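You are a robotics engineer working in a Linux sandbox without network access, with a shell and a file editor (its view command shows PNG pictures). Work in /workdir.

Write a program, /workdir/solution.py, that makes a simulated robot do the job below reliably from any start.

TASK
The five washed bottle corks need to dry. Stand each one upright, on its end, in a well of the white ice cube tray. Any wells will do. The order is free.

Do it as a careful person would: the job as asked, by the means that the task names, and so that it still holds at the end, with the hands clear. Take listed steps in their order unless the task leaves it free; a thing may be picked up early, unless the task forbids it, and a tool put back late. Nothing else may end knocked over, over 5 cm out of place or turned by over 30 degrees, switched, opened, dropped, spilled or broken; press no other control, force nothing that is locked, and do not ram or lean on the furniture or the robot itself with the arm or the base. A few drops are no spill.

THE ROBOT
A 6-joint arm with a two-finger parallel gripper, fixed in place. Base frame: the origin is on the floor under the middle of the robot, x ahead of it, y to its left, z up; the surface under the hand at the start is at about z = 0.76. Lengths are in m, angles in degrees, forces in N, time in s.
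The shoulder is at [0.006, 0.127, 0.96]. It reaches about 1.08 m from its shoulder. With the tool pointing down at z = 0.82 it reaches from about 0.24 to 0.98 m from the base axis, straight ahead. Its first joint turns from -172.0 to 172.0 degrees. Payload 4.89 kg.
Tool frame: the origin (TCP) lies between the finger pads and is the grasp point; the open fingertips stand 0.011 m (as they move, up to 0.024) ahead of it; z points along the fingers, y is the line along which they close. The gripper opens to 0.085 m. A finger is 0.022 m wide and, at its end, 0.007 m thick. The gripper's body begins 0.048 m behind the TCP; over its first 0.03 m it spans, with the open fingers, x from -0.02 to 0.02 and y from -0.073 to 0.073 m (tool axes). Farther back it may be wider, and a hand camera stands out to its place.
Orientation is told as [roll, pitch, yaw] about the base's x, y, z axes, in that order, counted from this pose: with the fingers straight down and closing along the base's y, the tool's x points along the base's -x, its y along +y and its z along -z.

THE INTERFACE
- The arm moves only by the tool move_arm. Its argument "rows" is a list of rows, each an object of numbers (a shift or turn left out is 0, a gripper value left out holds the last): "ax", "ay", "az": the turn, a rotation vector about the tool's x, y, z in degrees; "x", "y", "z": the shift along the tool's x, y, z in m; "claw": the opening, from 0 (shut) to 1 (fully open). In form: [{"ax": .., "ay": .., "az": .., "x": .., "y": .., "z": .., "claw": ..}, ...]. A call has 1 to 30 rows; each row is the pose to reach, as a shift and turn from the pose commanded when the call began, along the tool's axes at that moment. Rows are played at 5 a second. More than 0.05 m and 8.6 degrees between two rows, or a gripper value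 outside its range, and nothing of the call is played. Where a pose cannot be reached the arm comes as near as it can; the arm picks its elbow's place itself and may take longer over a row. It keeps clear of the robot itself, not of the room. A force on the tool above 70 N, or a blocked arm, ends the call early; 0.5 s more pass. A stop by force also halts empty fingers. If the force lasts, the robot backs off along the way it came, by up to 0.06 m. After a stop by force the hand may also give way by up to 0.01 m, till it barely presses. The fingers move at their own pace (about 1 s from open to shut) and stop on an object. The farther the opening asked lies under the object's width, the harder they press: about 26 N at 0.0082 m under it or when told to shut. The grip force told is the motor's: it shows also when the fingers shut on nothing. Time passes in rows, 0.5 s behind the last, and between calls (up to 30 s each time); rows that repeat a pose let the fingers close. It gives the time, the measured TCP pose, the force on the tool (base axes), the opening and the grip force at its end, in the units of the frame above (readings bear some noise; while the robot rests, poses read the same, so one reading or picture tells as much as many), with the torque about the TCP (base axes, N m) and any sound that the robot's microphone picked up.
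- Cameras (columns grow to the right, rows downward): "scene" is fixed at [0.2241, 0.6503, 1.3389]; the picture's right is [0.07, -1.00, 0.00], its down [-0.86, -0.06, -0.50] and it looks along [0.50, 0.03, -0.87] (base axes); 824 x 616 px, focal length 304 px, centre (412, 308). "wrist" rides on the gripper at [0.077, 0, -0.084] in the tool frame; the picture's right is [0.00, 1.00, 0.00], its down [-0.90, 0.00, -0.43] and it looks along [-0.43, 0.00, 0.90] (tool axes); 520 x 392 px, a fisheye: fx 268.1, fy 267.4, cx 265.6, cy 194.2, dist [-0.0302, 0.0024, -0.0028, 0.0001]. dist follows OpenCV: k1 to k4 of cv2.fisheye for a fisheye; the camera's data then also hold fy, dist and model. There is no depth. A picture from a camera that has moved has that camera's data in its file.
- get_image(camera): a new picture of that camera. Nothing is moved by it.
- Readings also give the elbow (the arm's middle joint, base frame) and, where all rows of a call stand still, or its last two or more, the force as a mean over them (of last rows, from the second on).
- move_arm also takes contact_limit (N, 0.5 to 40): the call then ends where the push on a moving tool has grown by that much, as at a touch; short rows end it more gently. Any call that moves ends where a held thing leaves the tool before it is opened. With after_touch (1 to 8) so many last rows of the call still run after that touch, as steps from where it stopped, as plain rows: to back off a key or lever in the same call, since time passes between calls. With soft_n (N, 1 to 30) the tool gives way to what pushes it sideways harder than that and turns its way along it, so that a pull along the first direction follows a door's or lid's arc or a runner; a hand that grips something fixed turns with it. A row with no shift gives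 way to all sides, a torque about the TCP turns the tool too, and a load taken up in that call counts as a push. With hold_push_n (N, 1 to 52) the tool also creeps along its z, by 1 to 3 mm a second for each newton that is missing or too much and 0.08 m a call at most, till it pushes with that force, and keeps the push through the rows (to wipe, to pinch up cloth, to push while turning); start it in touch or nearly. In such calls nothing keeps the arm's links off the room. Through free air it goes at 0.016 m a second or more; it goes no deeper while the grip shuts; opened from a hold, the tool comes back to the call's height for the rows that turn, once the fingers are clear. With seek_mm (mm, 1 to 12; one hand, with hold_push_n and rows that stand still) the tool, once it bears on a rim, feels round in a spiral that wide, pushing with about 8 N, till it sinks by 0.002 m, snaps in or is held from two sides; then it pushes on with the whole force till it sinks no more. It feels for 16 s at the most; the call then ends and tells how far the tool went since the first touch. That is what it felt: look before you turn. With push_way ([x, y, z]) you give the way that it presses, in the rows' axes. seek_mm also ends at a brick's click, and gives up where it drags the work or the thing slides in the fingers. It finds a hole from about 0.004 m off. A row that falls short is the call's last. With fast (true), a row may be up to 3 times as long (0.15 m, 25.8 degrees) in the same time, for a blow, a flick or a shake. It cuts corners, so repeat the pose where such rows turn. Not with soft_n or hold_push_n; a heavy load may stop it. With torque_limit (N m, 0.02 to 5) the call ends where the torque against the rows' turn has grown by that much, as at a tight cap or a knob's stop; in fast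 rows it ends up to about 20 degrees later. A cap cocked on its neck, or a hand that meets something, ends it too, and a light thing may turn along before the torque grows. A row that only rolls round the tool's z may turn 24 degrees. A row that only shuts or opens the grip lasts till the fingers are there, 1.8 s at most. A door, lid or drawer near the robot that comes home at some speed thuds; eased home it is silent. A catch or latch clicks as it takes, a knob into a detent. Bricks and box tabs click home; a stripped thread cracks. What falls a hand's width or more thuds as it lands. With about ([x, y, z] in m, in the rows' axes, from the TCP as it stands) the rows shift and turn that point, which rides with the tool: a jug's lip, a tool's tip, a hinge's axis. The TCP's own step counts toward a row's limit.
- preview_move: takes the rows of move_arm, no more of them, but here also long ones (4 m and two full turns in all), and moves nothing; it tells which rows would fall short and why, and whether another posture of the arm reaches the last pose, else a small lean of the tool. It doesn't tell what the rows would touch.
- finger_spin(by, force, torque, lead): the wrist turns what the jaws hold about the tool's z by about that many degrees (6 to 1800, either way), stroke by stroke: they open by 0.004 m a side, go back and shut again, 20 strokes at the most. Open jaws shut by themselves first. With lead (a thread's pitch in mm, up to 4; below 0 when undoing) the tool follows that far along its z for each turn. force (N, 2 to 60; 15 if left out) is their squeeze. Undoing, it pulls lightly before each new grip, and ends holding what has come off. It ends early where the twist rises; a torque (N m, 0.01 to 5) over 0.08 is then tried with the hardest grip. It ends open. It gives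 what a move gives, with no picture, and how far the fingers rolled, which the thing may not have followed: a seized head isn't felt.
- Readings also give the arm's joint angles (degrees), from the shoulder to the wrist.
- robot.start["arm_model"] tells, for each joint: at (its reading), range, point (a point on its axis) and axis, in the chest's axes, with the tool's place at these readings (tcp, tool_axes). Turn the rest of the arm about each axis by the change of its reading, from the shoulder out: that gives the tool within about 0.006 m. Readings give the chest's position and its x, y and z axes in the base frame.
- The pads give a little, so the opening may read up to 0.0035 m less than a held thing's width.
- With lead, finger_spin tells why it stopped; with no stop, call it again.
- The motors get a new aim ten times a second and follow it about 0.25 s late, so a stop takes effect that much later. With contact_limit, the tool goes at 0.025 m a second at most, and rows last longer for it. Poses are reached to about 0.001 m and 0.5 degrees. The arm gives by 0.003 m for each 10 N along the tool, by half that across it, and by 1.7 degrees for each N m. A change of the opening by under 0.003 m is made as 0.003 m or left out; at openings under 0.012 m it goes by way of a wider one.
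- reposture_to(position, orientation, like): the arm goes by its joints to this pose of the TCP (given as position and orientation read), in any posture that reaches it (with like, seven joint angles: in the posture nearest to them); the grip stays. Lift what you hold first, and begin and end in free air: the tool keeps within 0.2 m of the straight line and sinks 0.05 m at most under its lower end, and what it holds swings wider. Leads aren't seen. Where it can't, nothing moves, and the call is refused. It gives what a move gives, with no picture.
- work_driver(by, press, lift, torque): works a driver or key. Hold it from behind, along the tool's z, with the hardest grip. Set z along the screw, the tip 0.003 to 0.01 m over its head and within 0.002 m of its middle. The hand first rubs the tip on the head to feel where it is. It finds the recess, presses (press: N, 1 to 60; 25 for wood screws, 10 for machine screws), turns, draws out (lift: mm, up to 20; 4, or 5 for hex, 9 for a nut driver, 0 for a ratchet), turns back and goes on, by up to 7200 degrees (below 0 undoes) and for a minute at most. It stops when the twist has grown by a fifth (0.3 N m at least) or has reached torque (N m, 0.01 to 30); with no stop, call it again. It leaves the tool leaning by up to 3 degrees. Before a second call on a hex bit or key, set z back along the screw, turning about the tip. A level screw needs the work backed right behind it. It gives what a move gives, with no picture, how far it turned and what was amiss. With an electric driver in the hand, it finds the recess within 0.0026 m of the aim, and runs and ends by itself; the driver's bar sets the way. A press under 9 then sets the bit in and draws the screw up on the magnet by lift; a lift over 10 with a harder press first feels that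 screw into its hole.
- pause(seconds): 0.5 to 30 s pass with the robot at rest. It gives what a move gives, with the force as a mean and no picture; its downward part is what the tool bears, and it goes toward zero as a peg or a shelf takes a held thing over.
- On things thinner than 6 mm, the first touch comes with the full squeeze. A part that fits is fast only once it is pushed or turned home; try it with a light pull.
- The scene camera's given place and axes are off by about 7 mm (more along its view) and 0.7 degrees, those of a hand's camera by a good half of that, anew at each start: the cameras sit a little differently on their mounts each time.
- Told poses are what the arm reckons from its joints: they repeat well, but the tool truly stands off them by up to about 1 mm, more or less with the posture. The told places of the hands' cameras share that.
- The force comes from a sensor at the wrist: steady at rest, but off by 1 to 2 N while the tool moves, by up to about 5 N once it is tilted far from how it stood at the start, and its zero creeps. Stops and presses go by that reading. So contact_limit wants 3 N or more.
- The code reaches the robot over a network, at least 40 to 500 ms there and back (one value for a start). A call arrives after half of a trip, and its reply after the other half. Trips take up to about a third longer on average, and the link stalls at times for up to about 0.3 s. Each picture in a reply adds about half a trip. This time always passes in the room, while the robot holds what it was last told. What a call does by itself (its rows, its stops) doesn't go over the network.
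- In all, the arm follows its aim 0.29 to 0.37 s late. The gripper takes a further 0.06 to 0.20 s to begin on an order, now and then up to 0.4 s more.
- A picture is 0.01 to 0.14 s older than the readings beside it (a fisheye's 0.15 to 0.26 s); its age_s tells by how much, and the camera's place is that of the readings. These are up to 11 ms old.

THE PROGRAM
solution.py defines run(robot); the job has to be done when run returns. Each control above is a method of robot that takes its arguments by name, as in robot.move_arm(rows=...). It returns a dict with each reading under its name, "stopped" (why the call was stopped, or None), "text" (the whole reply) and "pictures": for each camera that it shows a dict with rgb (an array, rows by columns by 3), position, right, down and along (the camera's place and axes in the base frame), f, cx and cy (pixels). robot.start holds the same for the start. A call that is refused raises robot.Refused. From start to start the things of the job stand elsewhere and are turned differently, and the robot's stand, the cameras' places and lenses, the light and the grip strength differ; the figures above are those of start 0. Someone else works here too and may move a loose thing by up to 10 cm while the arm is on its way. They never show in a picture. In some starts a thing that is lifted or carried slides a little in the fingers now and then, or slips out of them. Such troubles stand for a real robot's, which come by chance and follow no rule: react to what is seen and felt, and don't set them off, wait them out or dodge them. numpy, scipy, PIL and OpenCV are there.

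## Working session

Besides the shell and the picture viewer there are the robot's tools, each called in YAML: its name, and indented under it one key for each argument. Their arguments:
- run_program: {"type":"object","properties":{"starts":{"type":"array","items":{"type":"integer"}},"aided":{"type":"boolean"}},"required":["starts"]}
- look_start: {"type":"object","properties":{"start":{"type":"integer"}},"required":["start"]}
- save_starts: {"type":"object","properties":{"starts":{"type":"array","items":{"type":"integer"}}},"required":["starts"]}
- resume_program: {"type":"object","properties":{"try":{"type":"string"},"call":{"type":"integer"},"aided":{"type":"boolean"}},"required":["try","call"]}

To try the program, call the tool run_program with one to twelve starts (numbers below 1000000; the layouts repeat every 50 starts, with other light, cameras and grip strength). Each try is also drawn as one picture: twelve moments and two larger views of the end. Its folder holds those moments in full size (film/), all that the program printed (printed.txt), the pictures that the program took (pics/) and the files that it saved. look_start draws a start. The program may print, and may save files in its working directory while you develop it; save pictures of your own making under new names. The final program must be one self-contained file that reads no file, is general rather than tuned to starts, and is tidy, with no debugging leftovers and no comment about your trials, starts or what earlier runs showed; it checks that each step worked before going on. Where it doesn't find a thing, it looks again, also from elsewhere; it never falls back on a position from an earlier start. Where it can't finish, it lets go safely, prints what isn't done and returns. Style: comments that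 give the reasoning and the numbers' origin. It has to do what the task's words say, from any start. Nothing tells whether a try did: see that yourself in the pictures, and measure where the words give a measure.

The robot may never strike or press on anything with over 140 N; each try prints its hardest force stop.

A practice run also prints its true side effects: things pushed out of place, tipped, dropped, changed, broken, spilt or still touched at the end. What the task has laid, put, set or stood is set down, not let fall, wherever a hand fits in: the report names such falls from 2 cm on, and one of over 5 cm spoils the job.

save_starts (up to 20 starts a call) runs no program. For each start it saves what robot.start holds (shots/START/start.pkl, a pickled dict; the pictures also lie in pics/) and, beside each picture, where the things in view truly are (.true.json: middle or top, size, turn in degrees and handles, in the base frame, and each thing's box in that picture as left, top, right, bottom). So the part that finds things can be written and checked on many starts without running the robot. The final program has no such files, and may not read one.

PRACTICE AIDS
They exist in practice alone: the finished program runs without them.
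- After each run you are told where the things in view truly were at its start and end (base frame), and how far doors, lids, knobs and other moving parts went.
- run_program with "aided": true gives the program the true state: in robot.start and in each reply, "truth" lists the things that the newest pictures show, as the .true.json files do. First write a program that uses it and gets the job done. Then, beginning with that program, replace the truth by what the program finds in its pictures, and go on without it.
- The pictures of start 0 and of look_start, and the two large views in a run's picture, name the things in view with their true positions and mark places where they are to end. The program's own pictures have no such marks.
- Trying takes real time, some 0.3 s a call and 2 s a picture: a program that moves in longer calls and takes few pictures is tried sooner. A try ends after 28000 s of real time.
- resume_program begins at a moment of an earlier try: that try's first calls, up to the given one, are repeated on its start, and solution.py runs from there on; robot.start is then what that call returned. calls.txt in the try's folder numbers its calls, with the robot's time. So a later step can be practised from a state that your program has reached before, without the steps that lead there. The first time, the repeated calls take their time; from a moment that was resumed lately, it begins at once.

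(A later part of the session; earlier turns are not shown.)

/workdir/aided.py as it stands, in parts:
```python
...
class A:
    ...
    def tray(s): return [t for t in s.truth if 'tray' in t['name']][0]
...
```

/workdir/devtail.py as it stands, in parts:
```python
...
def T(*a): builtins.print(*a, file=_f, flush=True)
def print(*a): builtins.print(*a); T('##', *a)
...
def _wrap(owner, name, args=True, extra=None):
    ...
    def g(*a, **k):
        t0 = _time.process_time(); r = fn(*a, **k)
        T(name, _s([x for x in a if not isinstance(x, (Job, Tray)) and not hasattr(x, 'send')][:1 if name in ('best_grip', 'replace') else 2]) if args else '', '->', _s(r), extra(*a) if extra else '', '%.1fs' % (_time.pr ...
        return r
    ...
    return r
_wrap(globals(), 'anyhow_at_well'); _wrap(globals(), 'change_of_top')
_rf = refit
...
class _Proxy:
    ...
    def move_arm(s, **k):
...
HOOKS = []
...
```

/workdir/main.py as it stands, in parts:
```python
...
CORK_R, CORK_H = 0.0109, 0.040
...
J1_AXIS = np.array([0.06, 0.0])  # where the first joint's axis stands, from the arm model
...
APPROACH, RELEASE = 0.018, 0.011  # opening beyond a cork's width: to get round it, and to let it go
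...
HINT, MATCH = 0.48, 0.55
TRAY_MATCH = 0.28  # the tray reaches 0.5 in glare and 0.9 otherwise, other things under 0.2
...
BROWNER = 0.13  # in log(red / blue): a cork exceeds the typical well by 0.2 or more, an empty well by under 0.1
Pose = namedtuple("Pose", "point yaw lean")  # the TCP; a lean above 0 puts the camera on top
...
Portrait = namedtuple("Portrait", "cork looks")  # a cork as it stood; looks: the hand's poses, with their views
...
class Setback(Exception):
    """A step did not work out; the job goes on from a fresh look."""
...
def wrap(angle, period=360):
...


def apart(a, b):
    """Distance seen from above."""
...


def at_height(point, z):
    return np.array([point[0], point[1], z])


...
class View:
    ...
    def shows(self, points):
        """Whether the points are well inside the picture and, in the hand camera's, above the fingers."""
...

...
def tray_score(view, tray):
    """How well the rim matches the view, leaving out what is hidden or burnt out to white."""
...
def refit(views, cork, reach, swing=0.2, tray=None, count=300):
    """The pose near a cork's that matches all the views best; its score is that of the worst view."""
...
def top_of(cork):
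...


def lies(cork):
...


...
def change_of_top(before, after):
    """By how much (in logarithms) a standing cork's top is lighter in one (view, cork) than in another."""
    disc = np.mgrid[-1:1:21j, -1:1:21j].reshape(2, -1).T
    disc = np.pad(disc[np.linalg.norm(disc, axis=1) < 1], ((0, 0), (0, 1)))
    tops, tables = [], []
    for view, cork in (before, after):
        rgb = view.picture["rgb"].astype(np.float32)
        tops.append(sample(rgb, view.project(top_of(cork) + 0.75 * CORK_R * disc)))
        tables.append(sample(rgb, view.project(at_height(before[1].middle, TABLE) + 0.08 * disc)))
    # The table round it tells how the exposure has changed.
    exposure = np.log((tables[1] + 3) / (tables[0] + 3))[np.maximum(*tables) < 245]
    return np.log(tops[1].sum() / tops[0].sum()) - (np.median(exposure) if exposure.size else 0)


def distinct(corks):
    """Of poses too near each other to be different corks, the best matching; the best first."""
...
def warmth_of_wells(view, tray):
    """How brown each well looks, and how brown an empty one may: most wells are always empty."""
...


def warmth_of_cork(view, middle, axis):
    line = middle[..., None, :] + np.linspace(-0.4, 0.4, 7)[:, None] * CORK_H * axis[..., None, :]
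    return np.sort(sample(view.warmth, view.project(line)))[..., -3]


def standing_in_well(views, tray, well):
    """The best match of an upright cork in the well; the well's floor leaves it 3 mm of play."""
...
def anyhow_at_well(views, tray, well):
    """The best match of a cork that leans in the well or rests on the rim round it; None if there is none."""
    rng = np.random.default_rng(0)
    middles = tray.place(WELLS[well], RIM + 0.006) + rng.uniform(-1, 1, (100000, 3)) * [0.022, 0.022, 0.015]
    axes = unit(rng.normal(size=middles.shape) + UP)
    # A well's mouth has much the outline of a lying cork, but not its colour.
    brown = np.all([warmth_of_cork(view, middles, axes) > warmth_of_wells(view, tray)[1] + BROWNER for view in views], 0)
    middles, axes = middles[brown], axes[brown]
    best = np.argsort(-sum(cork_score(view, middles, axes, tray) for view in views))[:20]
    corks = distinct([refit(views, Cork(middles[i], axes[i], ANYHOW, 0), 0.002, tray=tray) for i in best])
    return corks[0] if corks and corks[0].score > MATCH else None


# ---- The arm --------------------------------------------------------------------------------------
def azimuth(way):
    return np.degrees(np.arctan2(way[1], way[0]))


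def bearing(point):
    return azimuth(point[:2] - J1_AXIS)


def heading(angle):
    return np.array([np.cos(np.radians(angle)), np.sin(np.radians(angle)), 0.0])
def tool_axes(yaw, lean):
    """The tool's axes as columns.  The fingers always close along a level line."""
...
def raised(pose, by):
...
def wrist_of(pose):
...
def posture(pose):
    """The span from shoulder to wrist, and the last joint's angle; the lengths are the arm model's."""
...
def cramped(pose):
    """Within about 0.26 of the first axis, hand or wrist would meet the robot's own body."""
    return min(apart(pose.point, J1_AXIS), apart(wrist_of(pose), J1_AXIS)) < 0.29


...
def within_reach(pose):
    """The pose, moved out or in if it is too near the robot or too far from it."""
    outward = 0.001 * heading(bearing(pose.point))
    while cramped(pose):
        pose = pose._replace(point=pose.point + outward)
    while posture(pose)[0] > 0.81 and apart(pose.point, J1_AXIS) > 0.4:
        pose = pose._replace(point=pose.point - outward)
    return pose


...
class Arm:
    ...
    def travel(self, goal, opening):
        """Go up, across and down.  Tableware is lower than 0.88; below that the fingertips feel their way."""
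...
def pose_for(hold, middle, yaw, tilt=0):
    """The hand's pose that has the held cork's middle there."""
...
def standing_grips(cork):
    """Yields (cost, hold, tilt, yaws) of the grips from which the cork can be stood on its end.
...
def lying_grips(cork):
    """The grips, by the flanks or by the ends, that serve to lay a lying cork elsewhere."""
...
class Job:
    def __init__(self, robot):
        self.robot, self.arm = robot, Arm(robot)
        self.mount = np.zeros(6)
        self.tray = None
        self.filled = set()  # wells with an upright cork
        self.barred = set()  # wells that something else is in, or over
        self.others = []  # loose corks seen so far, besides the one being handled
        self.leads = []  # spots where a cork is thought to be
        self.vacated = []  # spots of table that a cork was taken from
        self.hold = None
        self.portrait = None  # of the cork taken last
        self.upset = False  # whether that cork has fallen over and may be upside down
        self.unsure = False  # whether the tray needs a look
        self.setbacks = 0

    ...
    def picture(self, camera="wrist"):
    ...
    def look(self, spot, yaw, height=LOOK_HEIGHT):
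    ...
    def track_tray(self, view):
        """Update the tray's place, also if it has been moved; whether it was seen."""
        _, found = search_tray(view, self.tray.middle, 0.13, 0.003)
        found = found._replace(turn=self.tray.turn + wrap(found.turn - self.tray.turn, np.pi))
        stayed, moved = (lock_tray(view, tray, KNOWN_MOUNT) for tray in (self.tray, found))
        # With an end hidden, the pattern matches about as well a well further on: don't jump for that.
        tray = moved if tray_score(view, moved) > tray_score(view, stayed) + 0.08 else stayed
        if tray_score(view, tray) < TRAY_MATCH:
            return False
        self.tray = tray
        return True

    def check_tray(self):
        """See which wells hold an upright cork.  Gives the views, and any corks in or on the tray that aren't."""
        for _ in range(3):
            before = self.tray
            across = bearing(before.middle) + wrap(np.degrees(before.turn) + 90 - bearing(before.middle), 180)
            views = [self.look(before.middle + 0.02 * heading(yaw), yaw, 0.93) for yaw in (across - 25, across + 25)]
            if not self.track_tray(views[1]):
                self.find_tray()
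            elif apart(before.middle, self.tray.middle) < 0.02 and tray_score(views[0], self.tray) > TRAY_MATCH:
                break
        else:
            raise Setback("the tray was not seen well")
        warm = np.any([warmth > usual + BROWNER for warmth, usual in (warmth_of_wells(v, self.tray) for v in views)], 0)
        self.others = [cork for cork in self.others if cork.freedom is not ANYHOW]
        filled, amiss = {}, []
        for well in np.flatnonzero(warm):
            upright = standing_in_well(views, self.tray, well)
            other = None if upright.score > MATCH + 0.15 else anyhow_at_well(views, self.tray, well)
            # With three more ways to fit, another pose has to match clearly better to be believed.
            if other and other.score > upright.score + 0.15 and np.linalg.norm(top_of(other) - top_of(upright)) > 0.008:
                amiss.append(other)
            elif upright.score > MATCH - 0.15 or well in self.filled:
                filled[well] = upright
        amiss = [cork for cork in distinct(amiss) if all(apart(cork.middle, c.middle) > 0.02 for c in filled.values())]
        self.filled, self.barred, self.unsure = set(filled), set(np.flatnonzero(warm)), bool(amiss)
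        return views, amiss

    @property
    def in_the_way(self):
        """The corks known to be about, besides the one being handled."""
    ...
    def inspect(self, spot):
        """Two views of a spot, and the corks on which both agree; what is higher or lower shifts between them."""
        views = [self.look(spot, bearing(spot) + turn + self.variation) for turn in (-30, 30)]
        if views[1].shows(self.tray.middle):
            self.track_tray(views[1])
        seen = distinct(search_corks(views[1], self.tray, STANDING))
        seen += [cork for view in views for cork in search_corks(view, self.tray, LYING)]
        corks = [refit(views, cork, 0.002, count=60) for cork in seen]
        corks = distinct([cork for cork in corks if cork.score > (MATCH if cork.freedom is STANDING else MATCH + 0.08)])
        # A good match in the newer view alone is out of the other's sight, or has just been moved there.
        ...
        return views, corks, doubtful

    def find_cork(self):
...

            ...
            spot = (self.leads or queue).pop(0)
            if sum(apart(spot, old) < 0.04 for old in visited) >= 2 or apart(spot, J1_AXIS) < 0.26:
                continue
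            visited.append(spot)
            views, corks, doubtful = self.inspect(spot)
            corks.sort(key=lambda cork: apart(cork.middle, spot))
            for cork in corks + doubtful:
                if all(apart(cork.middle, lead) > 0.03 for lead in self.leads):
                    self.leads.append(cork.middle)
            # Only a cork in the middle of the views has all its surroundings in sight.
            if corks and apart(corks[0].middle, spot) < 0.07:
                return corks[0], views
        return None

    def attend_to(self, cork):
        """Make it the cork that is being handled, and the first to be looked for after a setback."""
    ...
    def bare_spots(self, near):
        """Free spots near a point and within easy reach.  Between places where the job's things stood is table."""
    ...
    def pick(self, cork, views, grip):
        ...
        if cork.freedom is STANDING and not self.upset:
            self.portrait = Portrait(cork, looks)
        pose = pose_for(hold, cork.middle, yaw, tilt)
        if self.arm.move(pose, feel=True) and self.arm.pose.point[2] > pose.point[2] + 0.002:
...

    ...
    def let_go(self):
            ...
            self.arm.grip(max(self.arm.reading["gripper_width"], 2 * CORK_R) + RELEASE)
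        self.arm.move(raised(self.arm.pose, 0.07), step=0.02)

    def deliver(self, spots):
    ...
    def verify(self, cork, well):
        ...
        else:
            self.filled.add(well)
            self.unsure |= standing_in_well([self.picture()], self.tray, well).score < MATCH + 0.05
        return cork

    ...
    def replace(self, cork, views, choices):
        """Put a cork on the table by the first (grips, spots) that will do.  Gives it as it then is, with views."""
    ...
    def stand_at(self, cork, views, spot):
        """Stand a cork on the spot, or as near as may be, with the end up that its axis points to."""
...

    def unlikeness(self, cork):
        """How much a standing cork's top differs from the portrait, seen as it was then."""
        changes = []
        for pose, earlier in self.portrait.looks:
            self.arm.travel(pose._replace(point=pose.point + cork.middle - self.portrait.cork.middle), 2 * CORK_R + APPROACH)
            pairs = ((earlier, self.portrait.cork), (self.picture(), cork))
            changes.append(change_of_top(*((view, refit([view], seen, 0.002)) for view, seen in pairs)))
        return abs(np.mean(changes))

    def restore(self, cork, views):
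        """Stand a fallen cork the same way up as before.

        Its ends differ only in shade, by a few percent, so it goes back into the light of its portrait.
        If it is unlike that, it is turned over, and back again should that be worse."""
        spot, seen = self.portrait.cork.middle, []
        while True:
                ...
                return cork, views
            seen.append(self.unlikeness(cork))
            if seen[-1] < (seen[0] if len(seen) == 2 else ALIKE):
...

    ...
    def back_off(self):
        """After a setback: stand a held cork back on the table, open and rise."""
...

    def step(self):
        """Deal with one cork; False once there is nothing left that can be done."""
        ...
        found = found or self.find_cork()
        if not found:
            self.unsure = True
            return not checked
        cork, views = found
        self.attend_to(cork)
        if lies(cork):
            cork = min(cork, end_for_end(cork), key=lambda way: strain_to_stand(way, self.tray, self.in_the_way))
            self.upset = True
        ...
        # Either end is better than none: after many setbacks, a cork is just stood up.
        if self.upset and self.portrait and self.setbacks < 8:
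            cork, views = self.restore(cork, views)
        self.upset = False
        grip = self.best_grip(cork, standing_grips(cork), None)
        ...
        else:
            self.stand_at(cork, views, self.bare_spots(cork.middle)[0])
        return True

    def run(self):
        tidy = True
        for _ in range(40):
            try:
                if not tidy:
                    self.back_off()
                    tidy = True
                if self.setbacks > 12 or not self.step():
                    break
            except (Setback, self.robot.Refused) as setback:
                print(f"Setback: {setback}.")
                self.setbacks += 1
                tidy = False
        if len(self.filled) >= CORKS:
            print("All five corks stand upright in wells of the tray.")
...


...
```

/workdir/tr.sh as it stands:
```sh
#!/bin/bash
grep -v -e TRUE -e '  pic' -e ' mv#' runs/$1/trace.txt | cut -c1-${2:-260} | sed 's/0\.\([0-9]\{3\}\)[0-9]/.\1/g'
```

```bash
cd /workdir && ./tr.sh 017_start29 230 | grep -n -e well -e check_tray -e '##' | grep -v 'fell short' | head -70
```

```text
6:## ends a cork is not where it was
14:  well 1 (V17) C([.314 .601 .784] t0 S 0.68) [0.33] [0.68]
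53:  well 5 (V42) C([.383 .603 .784] t0 S 0.64) [0.28] [0.64]
113:## ends no place would take the cork
119:  well 1 (V91, V92) C([.311 .602 .784] t0 S 0.48) [0.4  0.33] [0.56 0.48]
120:anyhow_at_well ((V91, V92), 1) -> C([.311 .600 .785] t7 A 0.73)  1.0s
121:  well 5 (V91, V92) C([.382 .604 .784] t0 S 0.53) [0.33 0.23] [0.53 0.62]
122:anyhow_at_well ((V91, V92), 5) -> C([.383 .601 .783] t14 A 0.64)  0.9s
123:check_tray () -> ((V91, V92), ()) {np.int64(1), np.int64(5)} 7.5s
131:## ends2 no place would take the cork
173:## ends no place would take the cork
178:  well 1 (V130, V131) C([.313 .600 .784] t0 S 0.40) [0.41 0.35] [0.59 0.4 ]
179:anyhow_at_well ((V130, V131), 1) -> C([.312 .600 .789] t8 A 0.63)  1.0s
180:  well 5 (V130, V131) C([.383 .603 .784] t0 S 0.55) [0.35 0.25] [0.55 0.64]
181:anyhow_at_well ((V130, V131), 5) -> C([.383 .600 .786] t11 A 0.69)  0.9s
182:  well 6 (V130, V131) C([.424 .564 .784] t0 S 0.03) [0.13 0.04] [0.03 0.39]
183:anyhow_at_well ((V130, V131), 6) -> None  0.1s
184:check_tray () -> ((V130, V131), ()) {np.int64(1), np.int64(5)} 7.1s
192:## ends2 no place would take the cork
198:  well 1 (V147, V148) C([.311 .602 .784] t0 S 0.46) [0.39 0.34] [0.59 0.46]
199:anyhow_at_well ((V147, V148), 1) -> C([.311 .590 .806] t63 A 0.74)  0.9s
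200:  well 5 (V147, V148) C([.381 .604 .784] t0 S 0.55) [0.34 0.25] [0.55 0.62]
201:anyhow_at_well ((V147, V148), 5) -> C([.383 .600 .785] t13 A 0.69)  0.9s
202:check_tray () -> ((V147, V148), (C([.311 .590 .806] t63 A 0.74))) {np.int64(5)} 7.3s
205:## Setback: a cork is not where it was.
207:  well 1 (V150, V151) C([.311 .602 .784] t0 S 0.42) [0.4  0.33] [0.58 0.42]
208:anyhow_at_well ((V150, V151), 1) -> C([.313 .600 .787] t6 A 0.70)  0.9s
209:  well 5 (V150, V151) C([.382 .604 .784] t0 S 0.55) [0.38 0.21] [0.55 0.62]
210:anyhow_at_well ((V150, V151), 5) -> C([.383 .600 .781] t14 A 0.64)  0.9s
211:  well 6 (V150, V151) C([.420 .565 .784] t0 S 0.18) [0.14 0.04] [0.18 0.21]
212:anyhow_at_well ((V150, V151), 6) -> None  0.1s
213:  well 7 (V150, V151) C([.415 .608 .784] t0 S 0.16) [0.16 0.08] [0.42 0.16]
214:anyhow_at_well ((V150, V151), 7) -> None  0.8s
215:check_tray () -> ((V150, V151), ()) {np.int64(1), np.int64(5)} 3.2s
223:  well 2 (V157) C([.351 .557 .784] t0 S 0.66) [0.33] [0.66]
232:  well 9 (V163) C([.454 .609 .784] t0 S 0.68) [0.31] [0.68]
244:  well 13 (V171) C([.522 .615 .784] t0 S 0.63) [0.31] [0.63]
247:  well 1 (V172, V173) C([.312 .602 .784] t0 S 0.48) [0.32 0.28] [0.61 0.48]
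248:anyhow_at_well ((V172, V173), 1) -> C([.313 .599 .790] t8 A 0.71)  0.9s
249:  well 2 (V172, V173) C([.351 .558 .784] t0 S 0.58) [0.14 0.18] [0.58 0.58]
250:anyhow_at_well ((V172, V173), 2) -> C([.353 .553 .788] t14 A 0.65)  0.7s
251:  well 5 (V172, V173) C([.382 .603 .784] t0 S 0.54) [0.28 0.19] [0.54 0.68]
252:anyhow_at_well ((V172, V173), 5) -> C([.383 .600 .785] t13 A 0.79)  0.8s
253:  well 9 (V172, V173) C([.452 .610 .784] t0 S 0.67) [0.18 0.07] [0.76 0.67]
254:anyhow_at_well ((V172, V173), 9) -> C([.452 .608 .783] t8 A 0.78)  0.8s
255:check_tray () -> ((V172, V173), ()) {np.int64(1), np.int64(2), np.int64(5), np.int64(9)} 3.6s
302:## Not done: only 4 of the 5 corks stand in wells of the tray.
```

```bash
cd /workdir && cat mont.py; python runpics.py 017_start29 147 148 171 172 173 163
```

```text
import numpy as np, cv2
def mont(ims,cols,path,scale=1):
    h=max(i.shape[0] for i in ims); w=max(i.shape[1] for i in ims)
    rows=-(-len(ims)//cols); M=np.zeros((rows*h,cols*w,3),np.uint8)
    for k,i in enumerate(ims): M[k//cols*h:k//cols*h+i.shape[0],k%cols*w:k%cols*w+i.shape[1]]=i
    if scale!=1: M=cv2.resize(M,None,fx=scale,fy=scale,interpolation=cv2.INTER_AREA if scale<1 else cv2.INTER_CUBIC)
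    cv2.imwrite(path,M[...,::-1])
```

View /workdir/my/a.png

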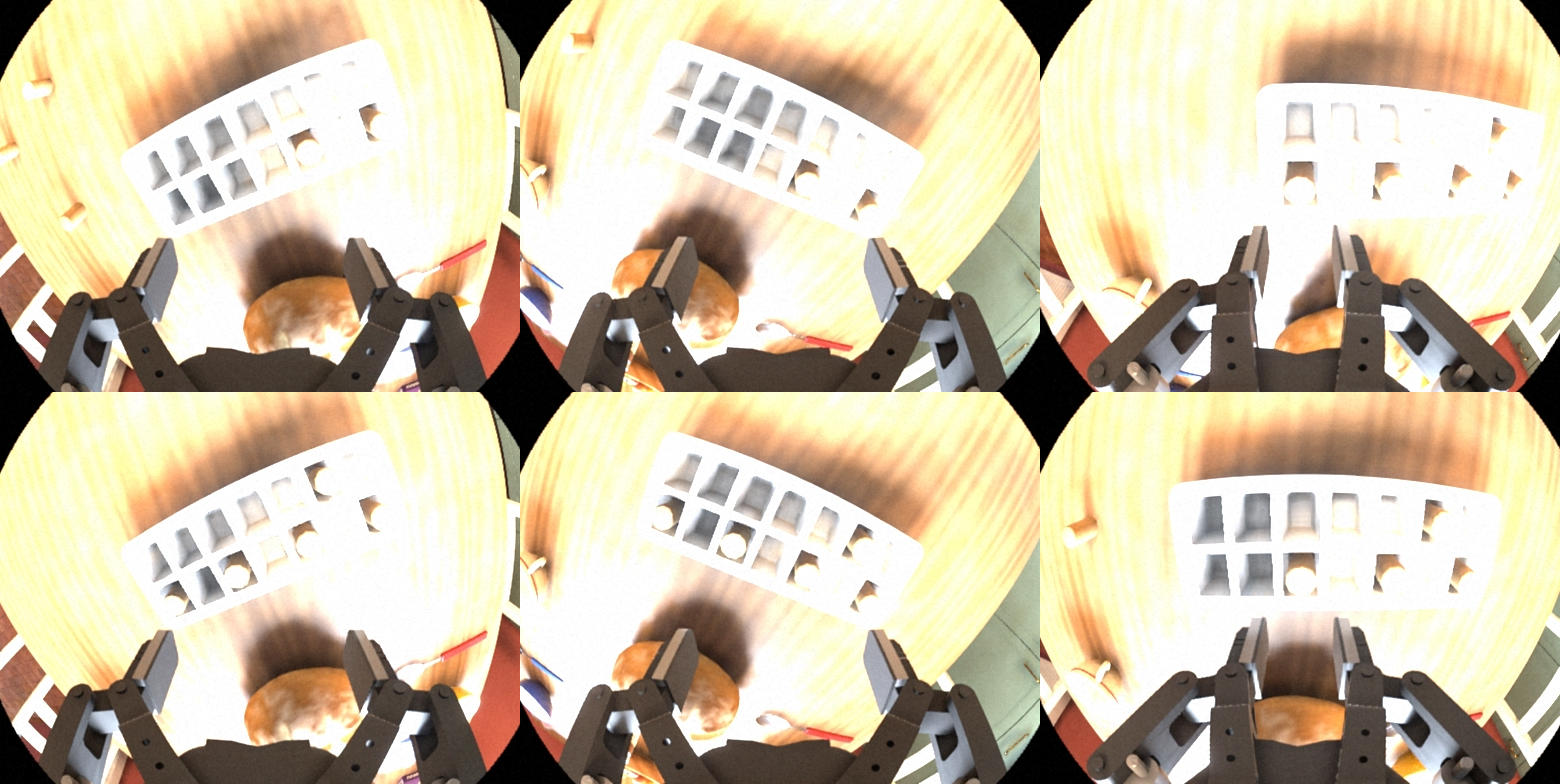

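```bash
cd /workdir && cp main.py my/main_v3.py && python - <<'EOF'
s = open('main.py').read()
def rep(a, b):
    global s
    assert s.count(a) == 1, (s.count(a), a)
    s = s.replace(a, b)

rep('''    """Within about 0.26 of the first axis, hand or wrist would meet the robot's own body."""
    return min(apart(pose.point, J1_AXIS), apart(wrist_of(pose), J1_AXIS)) < 0.29
''', '''    """The arm would meet the robot's body within 0.26 of the first axis; with the wrist at 1.3, within 0.39."""
    wrist = wrist_of(pose)
    return apart(pose.point, J1_AXIS) < 0.29 or apart(wrist, J1_AXIS) < max(0.29, 0.31 + 0.42 * (wrist[2] - 1.06))
''')
rep('''    while posture(pose)[0] > 0.81 and apart(pose.point, J1_AXIS) > 0.4:''',
    '''    while posture(pose)[0] > 0.81 and apart(pose.point, J1_AXIS) > 0.5:''')

rep('''    # The table round it tells how the exposure has changed.
    exposure = np.log((tables[1] + 3) / (tables[0] + 3))[np.maximum(*tables) < 245]
    return np.log(tops[1].sum() / tops[0].sum()) - (np.median(exposure) if exposure.size else 0)
''', '''    # The table round it tells how the exposure has changed.  Colours that are burnt out tell nothing.
    exposure = np.log((tables[1] + 3) / (tables[0] + 3))[np.maximum(*tables) < 245]
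    telling = (np.maximum(*tops) < 250).mean(0) > 0.8
    if not (exposure.size and telling.any()):
        return 0.0
    return np.log(tops[1][:, telling].sum() / tops[0][:, telling].sum()) - np.median(exposure)
''')

rep('''        self.portrait = None  # of the cork taken last
        self.upset = False  # whether that cork has fallen over and may be upside down
''', '''        self.portraits = []  # of the corks taken up but not yet put in a well, the latest last
        self.upset = False  # whether the cork being handled has fallen over and may be upside down
        self.attempts = []  # where corks were when they were gone for
''')

rep('''        tray = moved if tray_score(view, moved) > tray_score(view, stayed) + 0.08 else stayed
''', '''        tray = moved if tray_score(view, moved) > max(tray_score(view, stayed), TRAY_MATCH) + 0.12 else stayed
''')

rep('''        filled, amiss = {}, []
        for well in np.flatnonzero(warm):
            upright = standing_in_well(views, self.tray, well)
            other = None if upright.score > MATCH + 0.15 else anyhow_at_well(views, self.tray, well)
            # With three more ways to fit, another pose has to match clearly better to be believed.
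            if other and other.score > upright.score + 0.15 and np.linalg.norm(top_of(other) - top_of(upright)) > 0.008:
                amiss.append(other)
            elif upright.score > MATCH - 0.15 or well in self.filled:
                filled[well] = upright
        amiss = [cork for cork in distinct(amiss) if all(apart(cork.middle, c.middle) > 0.02 for c in filled.values())]
        self.filled, self.barred, self.unsure = set(filled), set(np.flatnonzero(warm)), bool(amiss)
        return views, amiss
''', '''        filled, amiss = {}, []
        for well in sorted(warm | self.filled):
            upright, other = content_of_well(views, self.tray, well)
            if other and all(apart(other.middle, cork.middle) > 0.01 for cork in amiss):
                # Glare hides much of an outline and lets a wrong pose match: two closer views have to agree.
                closer = [self.look(other.middle, across + turn, 0.9) for turn in (-60, 60)]
                upright, other = content_of_well(views + closer, self.tray, well)
            if other:
                amiss.append(other)
            elif upright.score > MATCH - 0.15 or well in warm & self.filled:
                filled[well] = upright
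        amiss = [cork for cork in distinct(amiss) if all(apart(cork.middle, c.middle) > 0.02 for c in filled.values())]
        self.filled, self.barred, self.unsure = set(filled), warm, bool(amiss)
        return views, amiss
''')
rep('''        warm = np.any([warmth > usual + BROWNER for warmth, usual in (warmth_of_wells(v, self.tray) for v in views)], 0)
''', '''        warm = set().union(*(brown_wells(view, self.tray) for view in views))
''')
rep('''def warmth_of_cork(view, middle, axis):''', '''def brown_wells(view, tray):
    warmth, usual = warmth_of_wells(view, tray)
    return np.flatnonzero(warmth > usual + BROWNER).tolist()


def warmth_of_cork(view, middle, axis):''')
rep('''    return corks[0] if corks and corks[0].score > MATCH else None

''', '''    return corks[0] if corks and corks[0].score > MATCH else None


def content_of_well(views, tray, well):
    """The best match of an upright cork in the well, and a cork in another pose if that is likelier."""
    upright = standing_in_well(views, tray, well)
    other = None if upright.score > MATCH + 0.15 else anyhow_at_well(views, tray, well)
    # With three more ways to fit, another pose has to match clearly better to be believed.
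    if other and other.score > upright.score + 0.15 and np.linalg.norm(top_of(other) - top_of(upright)) > 0.008:
        return upright, other
    return upright, None

''')

rep('''        if views[1].shows(self.tray.middle):
            self.track_tray(views[1])
''', '')

rep('''            if sum(apart(spot, old) < 0.04 for old in visited) >= 2 or apart(spot, J1_AXIS) < 0.26:
                continue
            visited.append(spot)
            views, corks, doubtful = self.inspect(spot)
            corks.sort(key=lambda cork: apart(cork.middle, spot))
            for cork in corks + doubtful:
                if all(apart(cork.middle, lead) > 0.03 for lead in self.leads):
                    self.leads.append(cork.middle)
            # Only a cork in the middle of the views has all its surroundings in sight.
            if corks and apart(corks[0].middle, spot) < 0.07:
                return corks[0], views
        return None
''', '''            if count_near(visited, spot, 0.04) >= 2 or apart(spot, J1_AXIS) < 0.29:
                continue
            visited.append(spot)
            # After a fall, that cork comes first: it is the one that lies, or that wasn't there before.
            known = [cork.middle for cork in self.others] if self.upset else []
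            views, corks, doubtful = self.inspect(spot)
            corks = [cork for cork in corks if count_near(self.attempts, cork.middle, 0.015) < 4]
            corks.sort(key=lambda cork: (not lies(cork), count_near(known, cork.middle, 0.01), apart(cork.middle, spot)))
            for cork in corks + doubtful:
                if not count_near(self.leads, cork.middle, 0.03):
                    self.leads.append(cork.middle)
            # Only a cork in the middle of the views has all its surroundings in sight.
            if corks and apart(corks[0].middle, spot) < 0.07:
                return corks[0], views
            if corks and (self.upset or lies(corks[0])):
                self.leads.insert(0, corks[0].middle)
        return None
''')
rep('''def at_height(point, z):''', '''def count_near(points, point, reach):
    return sum(apart(other, point) < reach for other in points)


def at_height(point, z):''')

rep('''            self.portrait = Portrait(cork, looks)
''', '''            self.portraits.append(Portrait(cork, looks))
''')
rep('''            self.filled.add(well)
''', '''            self.filled.add(well)
            del self.portraits[-1:]
''')
rep('''        changes = []
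        for pose, earlier in self.portrait.looks:
            self.arm.travel(pose._replace(point=pose.point + cork.middle - self.portrait.cork.middle), 2 * CORK_R + APPROACH)
            pairs = ((earlier, self.portrait.cork), (self.picture(), cork))
            changes.append(change_of_top(*((view, refit([view], seen, 0.002)) for view, seen in pairs)))
        return abs(np.mean(changes))
''', '''        changes = []
        for pose, earlier in portrait.looks:
            self.arm.travel(pose._replace(point=pose.point + cork.middle - portrait.cork.middle), 2 * CORK_R + APPROACH)
            view = self.picture()
            seen = refit([view], cork, 0.002)
            if seen.score < MATCH - 0.1:
                raise Setback("a cork is not where it was")
            changes.append(change_of_top((earlier, refit([earlier], portrait.cork, 0.002)), (view, seen)))
        return abs(np.mean(changes))
''')
rep('def unlikeness(self, cork):', 'def unlikeness(self, cork, portrait):')
rep('def restore(self, cork, views):', 'def restore(self, cork, views, portrait):')
rep('spot, seen = self.portrait.cork.middle, []', 'spot, seen = portrait.cork.middle, []')
rep('seen.append(self.unlikeness(cork))', 'seen.append(self.unlikeness(cork, portrait))')

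rep('''        self.arm.move(raised(self.arm.pose, 0.07), step=0.02)
''', '''        if self.arm.pose.point[2] < 0.9:
            self.arm.move(raised(self.arm.pose, 0.07), step=0.02)
''')
rep('''        if not found:
            self.unsure = True
            return not checked
        cork, views = found
        self.attend_to(cork)
''', '''        if not found:
            self.unsure, self.attempts = True, []
            return not checked
        cork, views = found
        self.attempts.append(cork.middle)
        self.attend_to(cork)
''')
rep('''        if self.upset and self.portrait and self.setbacks < 8:
            cork, views = self.restore(cork, views)
''', '''        if self.upset and self.portraits and self.setbacks < 8:
            cork, views = self.restore(cork, views, self.portraits[-1])
''')
rep('''            self.stand_at(cork, views, self.bare_spots(cork.middle)[0])
''', '''            # No one grip serves both here and at a well: it goes by way of a better spot.
            spots = [spot for spot in self.bare_spots(cork.middle) if apart(spot, cork.middle) > 0.04]
            self.replace(cork, views, [(standing_grips(cork), spots), (lying_grips(cork) if lies(cork) else [], spots)])
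''')
rep('''        tidy = True
        for _ in range(40):
            try:
                if not tidy:
                    self.back_off()
                    tidy = True
                if self.setbacks > 12 or not self.step():
                    break
            except (Setback, self.robot.Refused) as setback:
                print(f"Setback: {setback}.")
                self.setbacks += 1
                tidy = False
''', '''        for _ in range(40):
            try:
                if self.setbacks > 15 or not self.step():
                    break
            except (Setback, self.robot.Refused) as setback:
                print(f"Setback: {setback}.")
                self.setbacks += 1
                self.recover()
''')
rep('''    def step(self):''', '''    def recover(self):
        """Back off; a cork may slip or the arm be stopped on that way, too."""
        for _ in range(3):
            try:
                return self.back_off()
            except (Setback, self.robot.Refused) as setback:
                print(f"Setback while backing off: {setback}.")

    def step(self):''')
open('main.py', 'w').write(s)
EOF
cat > hook_drop.py <<'EOF'

def drops(p, j):
    """Practice only: open the fingers part way through some carries, as a slip would."""
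    rng = np.random.default_rng(int(1e4 * abs(p.start['position'][0] + p.start['position'][1])) + DROP_SEED)
    move = Arm.move; state = {'n': 0, 'seen': 0}
    deliver = Job.deliver
    def deliver2(self, spots):
        state['armed'] = spots is None and state['n'] < DROP_MAX and rng.random() < DROP_P
        return deliver(self, spots)
    Job.deliver = deliver2
    def move2(self, goal, step=0.04, feel=False):
        if state.get('armed') and self.holding and not feel:
            state['armed'] = False; state['n'] += 1
            a, b = self.pose, goal; d = apart(a.point, b.point)
            back = rng.uniform(*DROP_BACK); s = max(0.05, 1 - back / d)
            mid = Pose(a.point + s * (b.point - a.point) + np.r_[rng.uniform(-.012, .012, 2), 0], a.yaw + s * wrap(b.yaw - a.yaw), np.clip(a.lean + rng.uniform(-1, 1) * DROP_TILT, -40, 50))
            mid = pose_for(j.hold, mid.point + tool_axes(mid.yaw, a.lean) @ j.hold.offset, mid.yaw, mid.lean - j.hold.lean)
            move(self, mid)
            self.reading = self.robot.move_arm(rows=[{'claw': .5}] * 2)
            self.reading = self.robot.move_arm(rows=[{'z': -.03, 'claw': .5}, {'z': -.04, 'claw': 0}, {'z': -.04, 'claw': 0}] + [{'z': -.04, 'claw': 0}] * 4)
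            T('DROP', back)
            raise Setback('injected drop')
        return move(self, goal, step, feel)
    Arm.move = move2
HOOKS.append(drops)
EOF
cat > mk.sh <<'EOF'
#!/bin/bash
# mk.sh [SEED MAX P BACK0 BACK1 TILT]
cat main.py devtail.py > solution.py
if [ -n "$1" ]; then echo "DROP_SEED, DROP_MAX, DROP_P, DROP_BACK, DROP_TILT = $1, $2, $3, ($4, $5), $6" >> solution.py; cat hook_drop.py >> solution.py; fi
python -m py_compile solution.py
EOF
chmod +x mk.sh; sed -i "s/_wrap(globals(), 'anyhow_at_well')/_wrap(globals(), 'anyhow_at_well'); _wrap(Job, 'back_off')/; s/\[:1 if name in ('best_grip', 'replace') else 2\]/[:1 if name in ('best_grip', 'replace', 'unlikeness') else 2]/" devtail.py; ./mk.sh 0 2 0.6 0.0 0.10 35
```

```text
(no output)
```

run_program:
  starts: [1,2,3,4,29,36]
  aided: true

```text
start 1: the program ran to its end; ended at 796 s after 287 calls; force stops 0; side effects: cork was let fall 4 cm into its place; picture: runs/019_start1/film.png
truly, at the start (base frame, m): cork middle [0.824, 0.643, 0.78], turned 67.0 degrees; ice cube tray middle [0.348, 0.625, 0.776], turned -153.0 degrees; cork middle [0.623, 0.369, 0.78], turned 92.0 degrees; cork middle [0.538, 0.377, 0.78], turned 96.0 degrees; cork middle [0.368, 0.329, 0.78], turned -118.0 degrees; cork middle [0.586, 0.498, 0.78], turned 117.0 degrees; round loaf middle [0.5, 0.85, 0.812], turned -90.0 degrees
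truly, at the end (base frame, m): cork middle [0.357, 0.607, 0.784], turned 123.0 degrees; ice cube tray middle [0.347, 0.627, 0.776], turned -154.0 degrees; cork middle [0.306, 0.631, 0.784], turned 137.0 degrees; cork middle [0.29, 0.576, 0.784], turned 95.0 degrees; cork middle [0.434, 0.693, 0.784], turned -168.0 degrees; cork middle [0.37, 0.662, 0.784], turned 162.0 degrees; spoon middle [0.27, 0.86, 0.764], turned 0.0 degrees; round loaf middle [0.5, 0.85, 0.812], turned -90.0 degrees; breakfast bowl middle [0.27, 0.98, 0.792], turned 23.0 degrees
Setback: injected drop.
Setback: injected drop.
All five corks stand upright in wells of the tray.

start 2: the program ran to its end; ended at 528 s after 228 calls; force stops 0; side effects: none; picture: runs/019_start2/film.png
truly, at the start (base frame, m): cork middle [0.776, 0.65, 0.78], turned -12.0 degrees; ice cube tray middle [0.534, 0.506, 0.776], turned -109.0 degrees; cork middle [0.701, 0.594, 0.78], turned 91.0 degrees; cork middle [0.339, 0.495, 0.78], turned -53.0 degrees; cork middle [0.396, 0.418, 0.78], turned 81.0 degrees; cork middle [0.206, 0.687, 0.78], turned 158.0 degrees
truly, at the end (base frame, m): cork middle [0.567, 0.532, 0.784], turned 16.0 degrees; ice cube tray middle [0.534, 0.506, 0.776], turned -109.0 degrees; cork middle [0.591, 0.597, 0.784], turned 71.0 degrees; cork middle [0.49, 0.447, 0.784], turned -90.0 degrees; cork middle [0.52, 0.399, 0.784], turned 72.0 degrees; cork middle [0.544, 0.466, 0.784], turned 125.0 degrees; round loaf middle [0.5, 0.9, 0.812], turned -90.0 degrees; cider cup middle [0.773, 0.84, 0.789], turned -127.0 degrees
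Setback: injected drop.
Setback: injected drop.
Setback: no place would take the cork.
All five corks stand upright in wells of the tray.

start 3: the program ran to its end; ended at 403 s after 165 calls; force stops 0; side effects: cork was let fall 3 cm into its place; picture: runs/019_start3/film.png
truly, at the start (base frame, m): cork middle [0.783, 0.34, 0.78], turned 102.0 degrees; ice cube tray middle [0.525, 0.636, 0.776], turned 177.0 degrees; cork middle [0.745, 0.648, 0.78], turned -49.0 degrees; cork middle [0.443, 0.356, 0.78], turned -119.0 degrees; cork middle [0.354, 0.612, 0.78], turned 63.0 degrees; cork middle [0.63, 0.501, 0.78], turned -23.0 degrees
truly, at the end (base frame, m): cork middle [0.485, 0.618, 0.787], turned 124.0 degrees; ice cube tray middle [0.525, 0.636, 0.776], turned 177.0 degrees; cork middle [0.63, 0.607, 0.784], turned -22.0 degrees; cork middle [0.562, 0.657, 0.784], turned -132.0 degrees; cork middle [0.421, 0.663, 0.784], turned 59.0 degrees; cork middle [0.492, 0.659, 0.784], turned -7.0 degrees; round loaf middle [0.55, 0.85, 0.812], turned -90.0 degrees; spoon middle [0.32, 0.86, 0.764], turned 0.0 degrees; cider cup middle [0.823, 0.791, 0.789], turned -127.0 degrees; breakfast bowl middle [0.32, 0.98, 0.792], turned 23.0 degrees
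Setback: injected drop.
Setback: injected drop.
All five corks stand upright in wells of the tray.

start 4: the program ran to its end; ended at 218 s after 94 calls; force stops 0; side effects: cork tipped; cork was let fall 4 cm into its place; picture: runs/019_start4/film.png
truly, at the start (base frame, m): cork middle [0.946, 0.421, 0.78], turned 6.0 degrees; ice cube tray middle [0.321, 0.67, 0.776], turned 162.0 degrees; cork middle [0.512, 0.655, 0.78], turned 9.0 degrees; cork middle [0.472, 0.427, 0.78], turned -51.0 degrees; cork middle [0.548, 0.71, 0.78], turned -33.0 degrees; cork middle [0.496, 0.569, 0.78], turned 136.0 degrees
truly, at the end (base frame, m): cork middle [0.946, 0.421, 0.78], turned 6.0 degrees; ice cube tray middle [0.321, 0.67, 0.776], turned 162.0 degrees; cork middle [0.284, 0.658, 0.795], turned -14.0 degrees; cork middle [0.472, 0.427, 0.78], turned -51.0 degrees; cork middle [0.228, 0.723, 0.784], turned -11.0 degrees; cork middle [0.496, 0.569, 0.78], turned 136.0 degrees; spoon middle [0.32, 0.91, 0.764], turned 0.0 degrees; round loaf middle [0.55, 0.9, 0.812], turned -90.0 degrees; breakfast bowl middle [0.32, 1.03, 0.792], turned 23.0 degrees
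Setback: injected drop.
Setback: injected drop.
Traceback (most recent call last):
  File "solution.py", line 1228, in run
    try: j.run()
         ~~~~~^^
  File "solution.py", line 1158, in run
    if self.setbacks > 15 or not self.step():
                                 ~~~~~~~~~^^
  File "solution.py", line 1137, in step
    cork = min(cork, end_for_end(cork), key=lambda way: strain_to_stand(way, self.tray, self.in_the_way))
  File "solution.py", line 1137, in <lambda>
    cork = min(cork, end_for_end(cork), key=lambda way: strain_to_stand(way, self.tray, self.in_the_way))
                                                        ~~~~~~~~~~~~~~~^^^^^^^^^^^^^^^^^^^^^^^^^^^^^^^^^
  File "solution.py", line 692, in strain_to_stand
    return min(cost + strain(pose_for(hold, cork.middle, yaw, tilt), hold.width + APPROACH, tray, corks)
ValueError: min() iterable argument is empty

start 29: the program ran to its end; ended at 966 s after 358 calls; force stops 0; side effects: none; picture: runs/019_start29/film.png
truly, at the start (base frame, m): cork middle [0.761, 0.446, 0.78], turned -116.0 degrees; ice cube tray middle [0.419, 0.586, 0.776], turned 4.0 degrees; cork middle [0.668, 0.446, 0.78], turned 114.0 degrees; cork middle [0.68, 0.581, 0.78], turned 47.0 degrees; cork middle [0.271, 0.372, 0.78], turned 98.0 degrees; cork middle [0.473, 0.412, 0.78], turned 163.0 degrees
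truly, at the end (base frame, m): cork middle [0.453, 0.611, 0.784], turned -90.0 degrees; ice cube tray middle [0.419, 0.586, 0.776], turned 4.0 degrees; cork middle [0.351, 0.557, 0.784], turned 138.0 degrees; cork middle [0.523, 0.615, 0.784], turned 52.0 degrees; cork middle [0.314, 0.599, 0.784], turned 25.0 degrees; cork middle [0.383, 0.604, 0.784], turned -173.0 degrees; round loaf middle [0.45, 0.85, 0.812], turned -90.0 degrees; spoon middle [0.22, 0.86, 0.764], turned 0.0 degrees; cider cup middle [0.723, 0.791, 0.789], turned -127.0 degrees; breakfast bowl middle [0.22, 0.98, 0.792], turned 23.0 degrees
Setback: injected drop.
Setback: injected drop.
Setback: the arm fell short of its goal.
All five corks stand upright in wells of the tray.

start 36: the program ran to its end; ended at 2622 s after 915 calls; force stops 0; side effects: cork tipped; cork tipped; cork was dropped, not set down; cork was let fall 6 cm into its place; picture: runs/019_start36/film.png
truly, at the start (base frame, m): cork middle [0.75, 0.484, 0.78], turned 81.0 degrees; ice cube tray middle [0.401, 0.563, 0.776], turned -13.0 degrees; cork middle [0.572, 0.396, 0.78], turned 38.0 degrees; cork middle [0.361, 0.269, 0.78], turned -78.0 degrees; cork middle [0.412, 0.348, 0.78], turned -103.0 degrees; cork middle [0.324, 0.447, 0.78], turned 0.0 degrees
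truly, at the end (base frame, m): cork middle [0.464, 0.525, 0.784], turned 58.0 degrees; ice cube tray middle [0.401, 0.563, 0.776], turned -13.0 degrees; cork middle [0.327, 0.557, 0.784], turned 3.0 degrees; cork middle [0.44, 0.576, 0.784], turned -101.0 degrees; cork middle [0.385, 0.499, 0.771], turned -81.0 degrees; cork middle [0.303, 0.606, 0.784], turned 7.0 degrees
Setback: injected drop.
Setback: the hand cannot get at a cork.
Setback: the hand cannot get at a cork.
Setback: the hand cannot get at a cork.
Setback: the hand cannot get at a cork.
Setback: injected drop.
Setback: the arm fell short of its goal.
Setback: the arm fell short of its goal.
Setback: the arm fell short of its goal.
Setback: the arm fell short of its goal.
Setback: the arm fell short of its goal.
Setback: the arm fell short of its goal.
Setback: the arm fell short of its goal.
Setback: the arm fell short of its goal.
Setback: the arm fell short of its goal.
Setback: the arm fell short of its goal.
Not done: only 4 of the 5 corks stand in wells of the tray.
```

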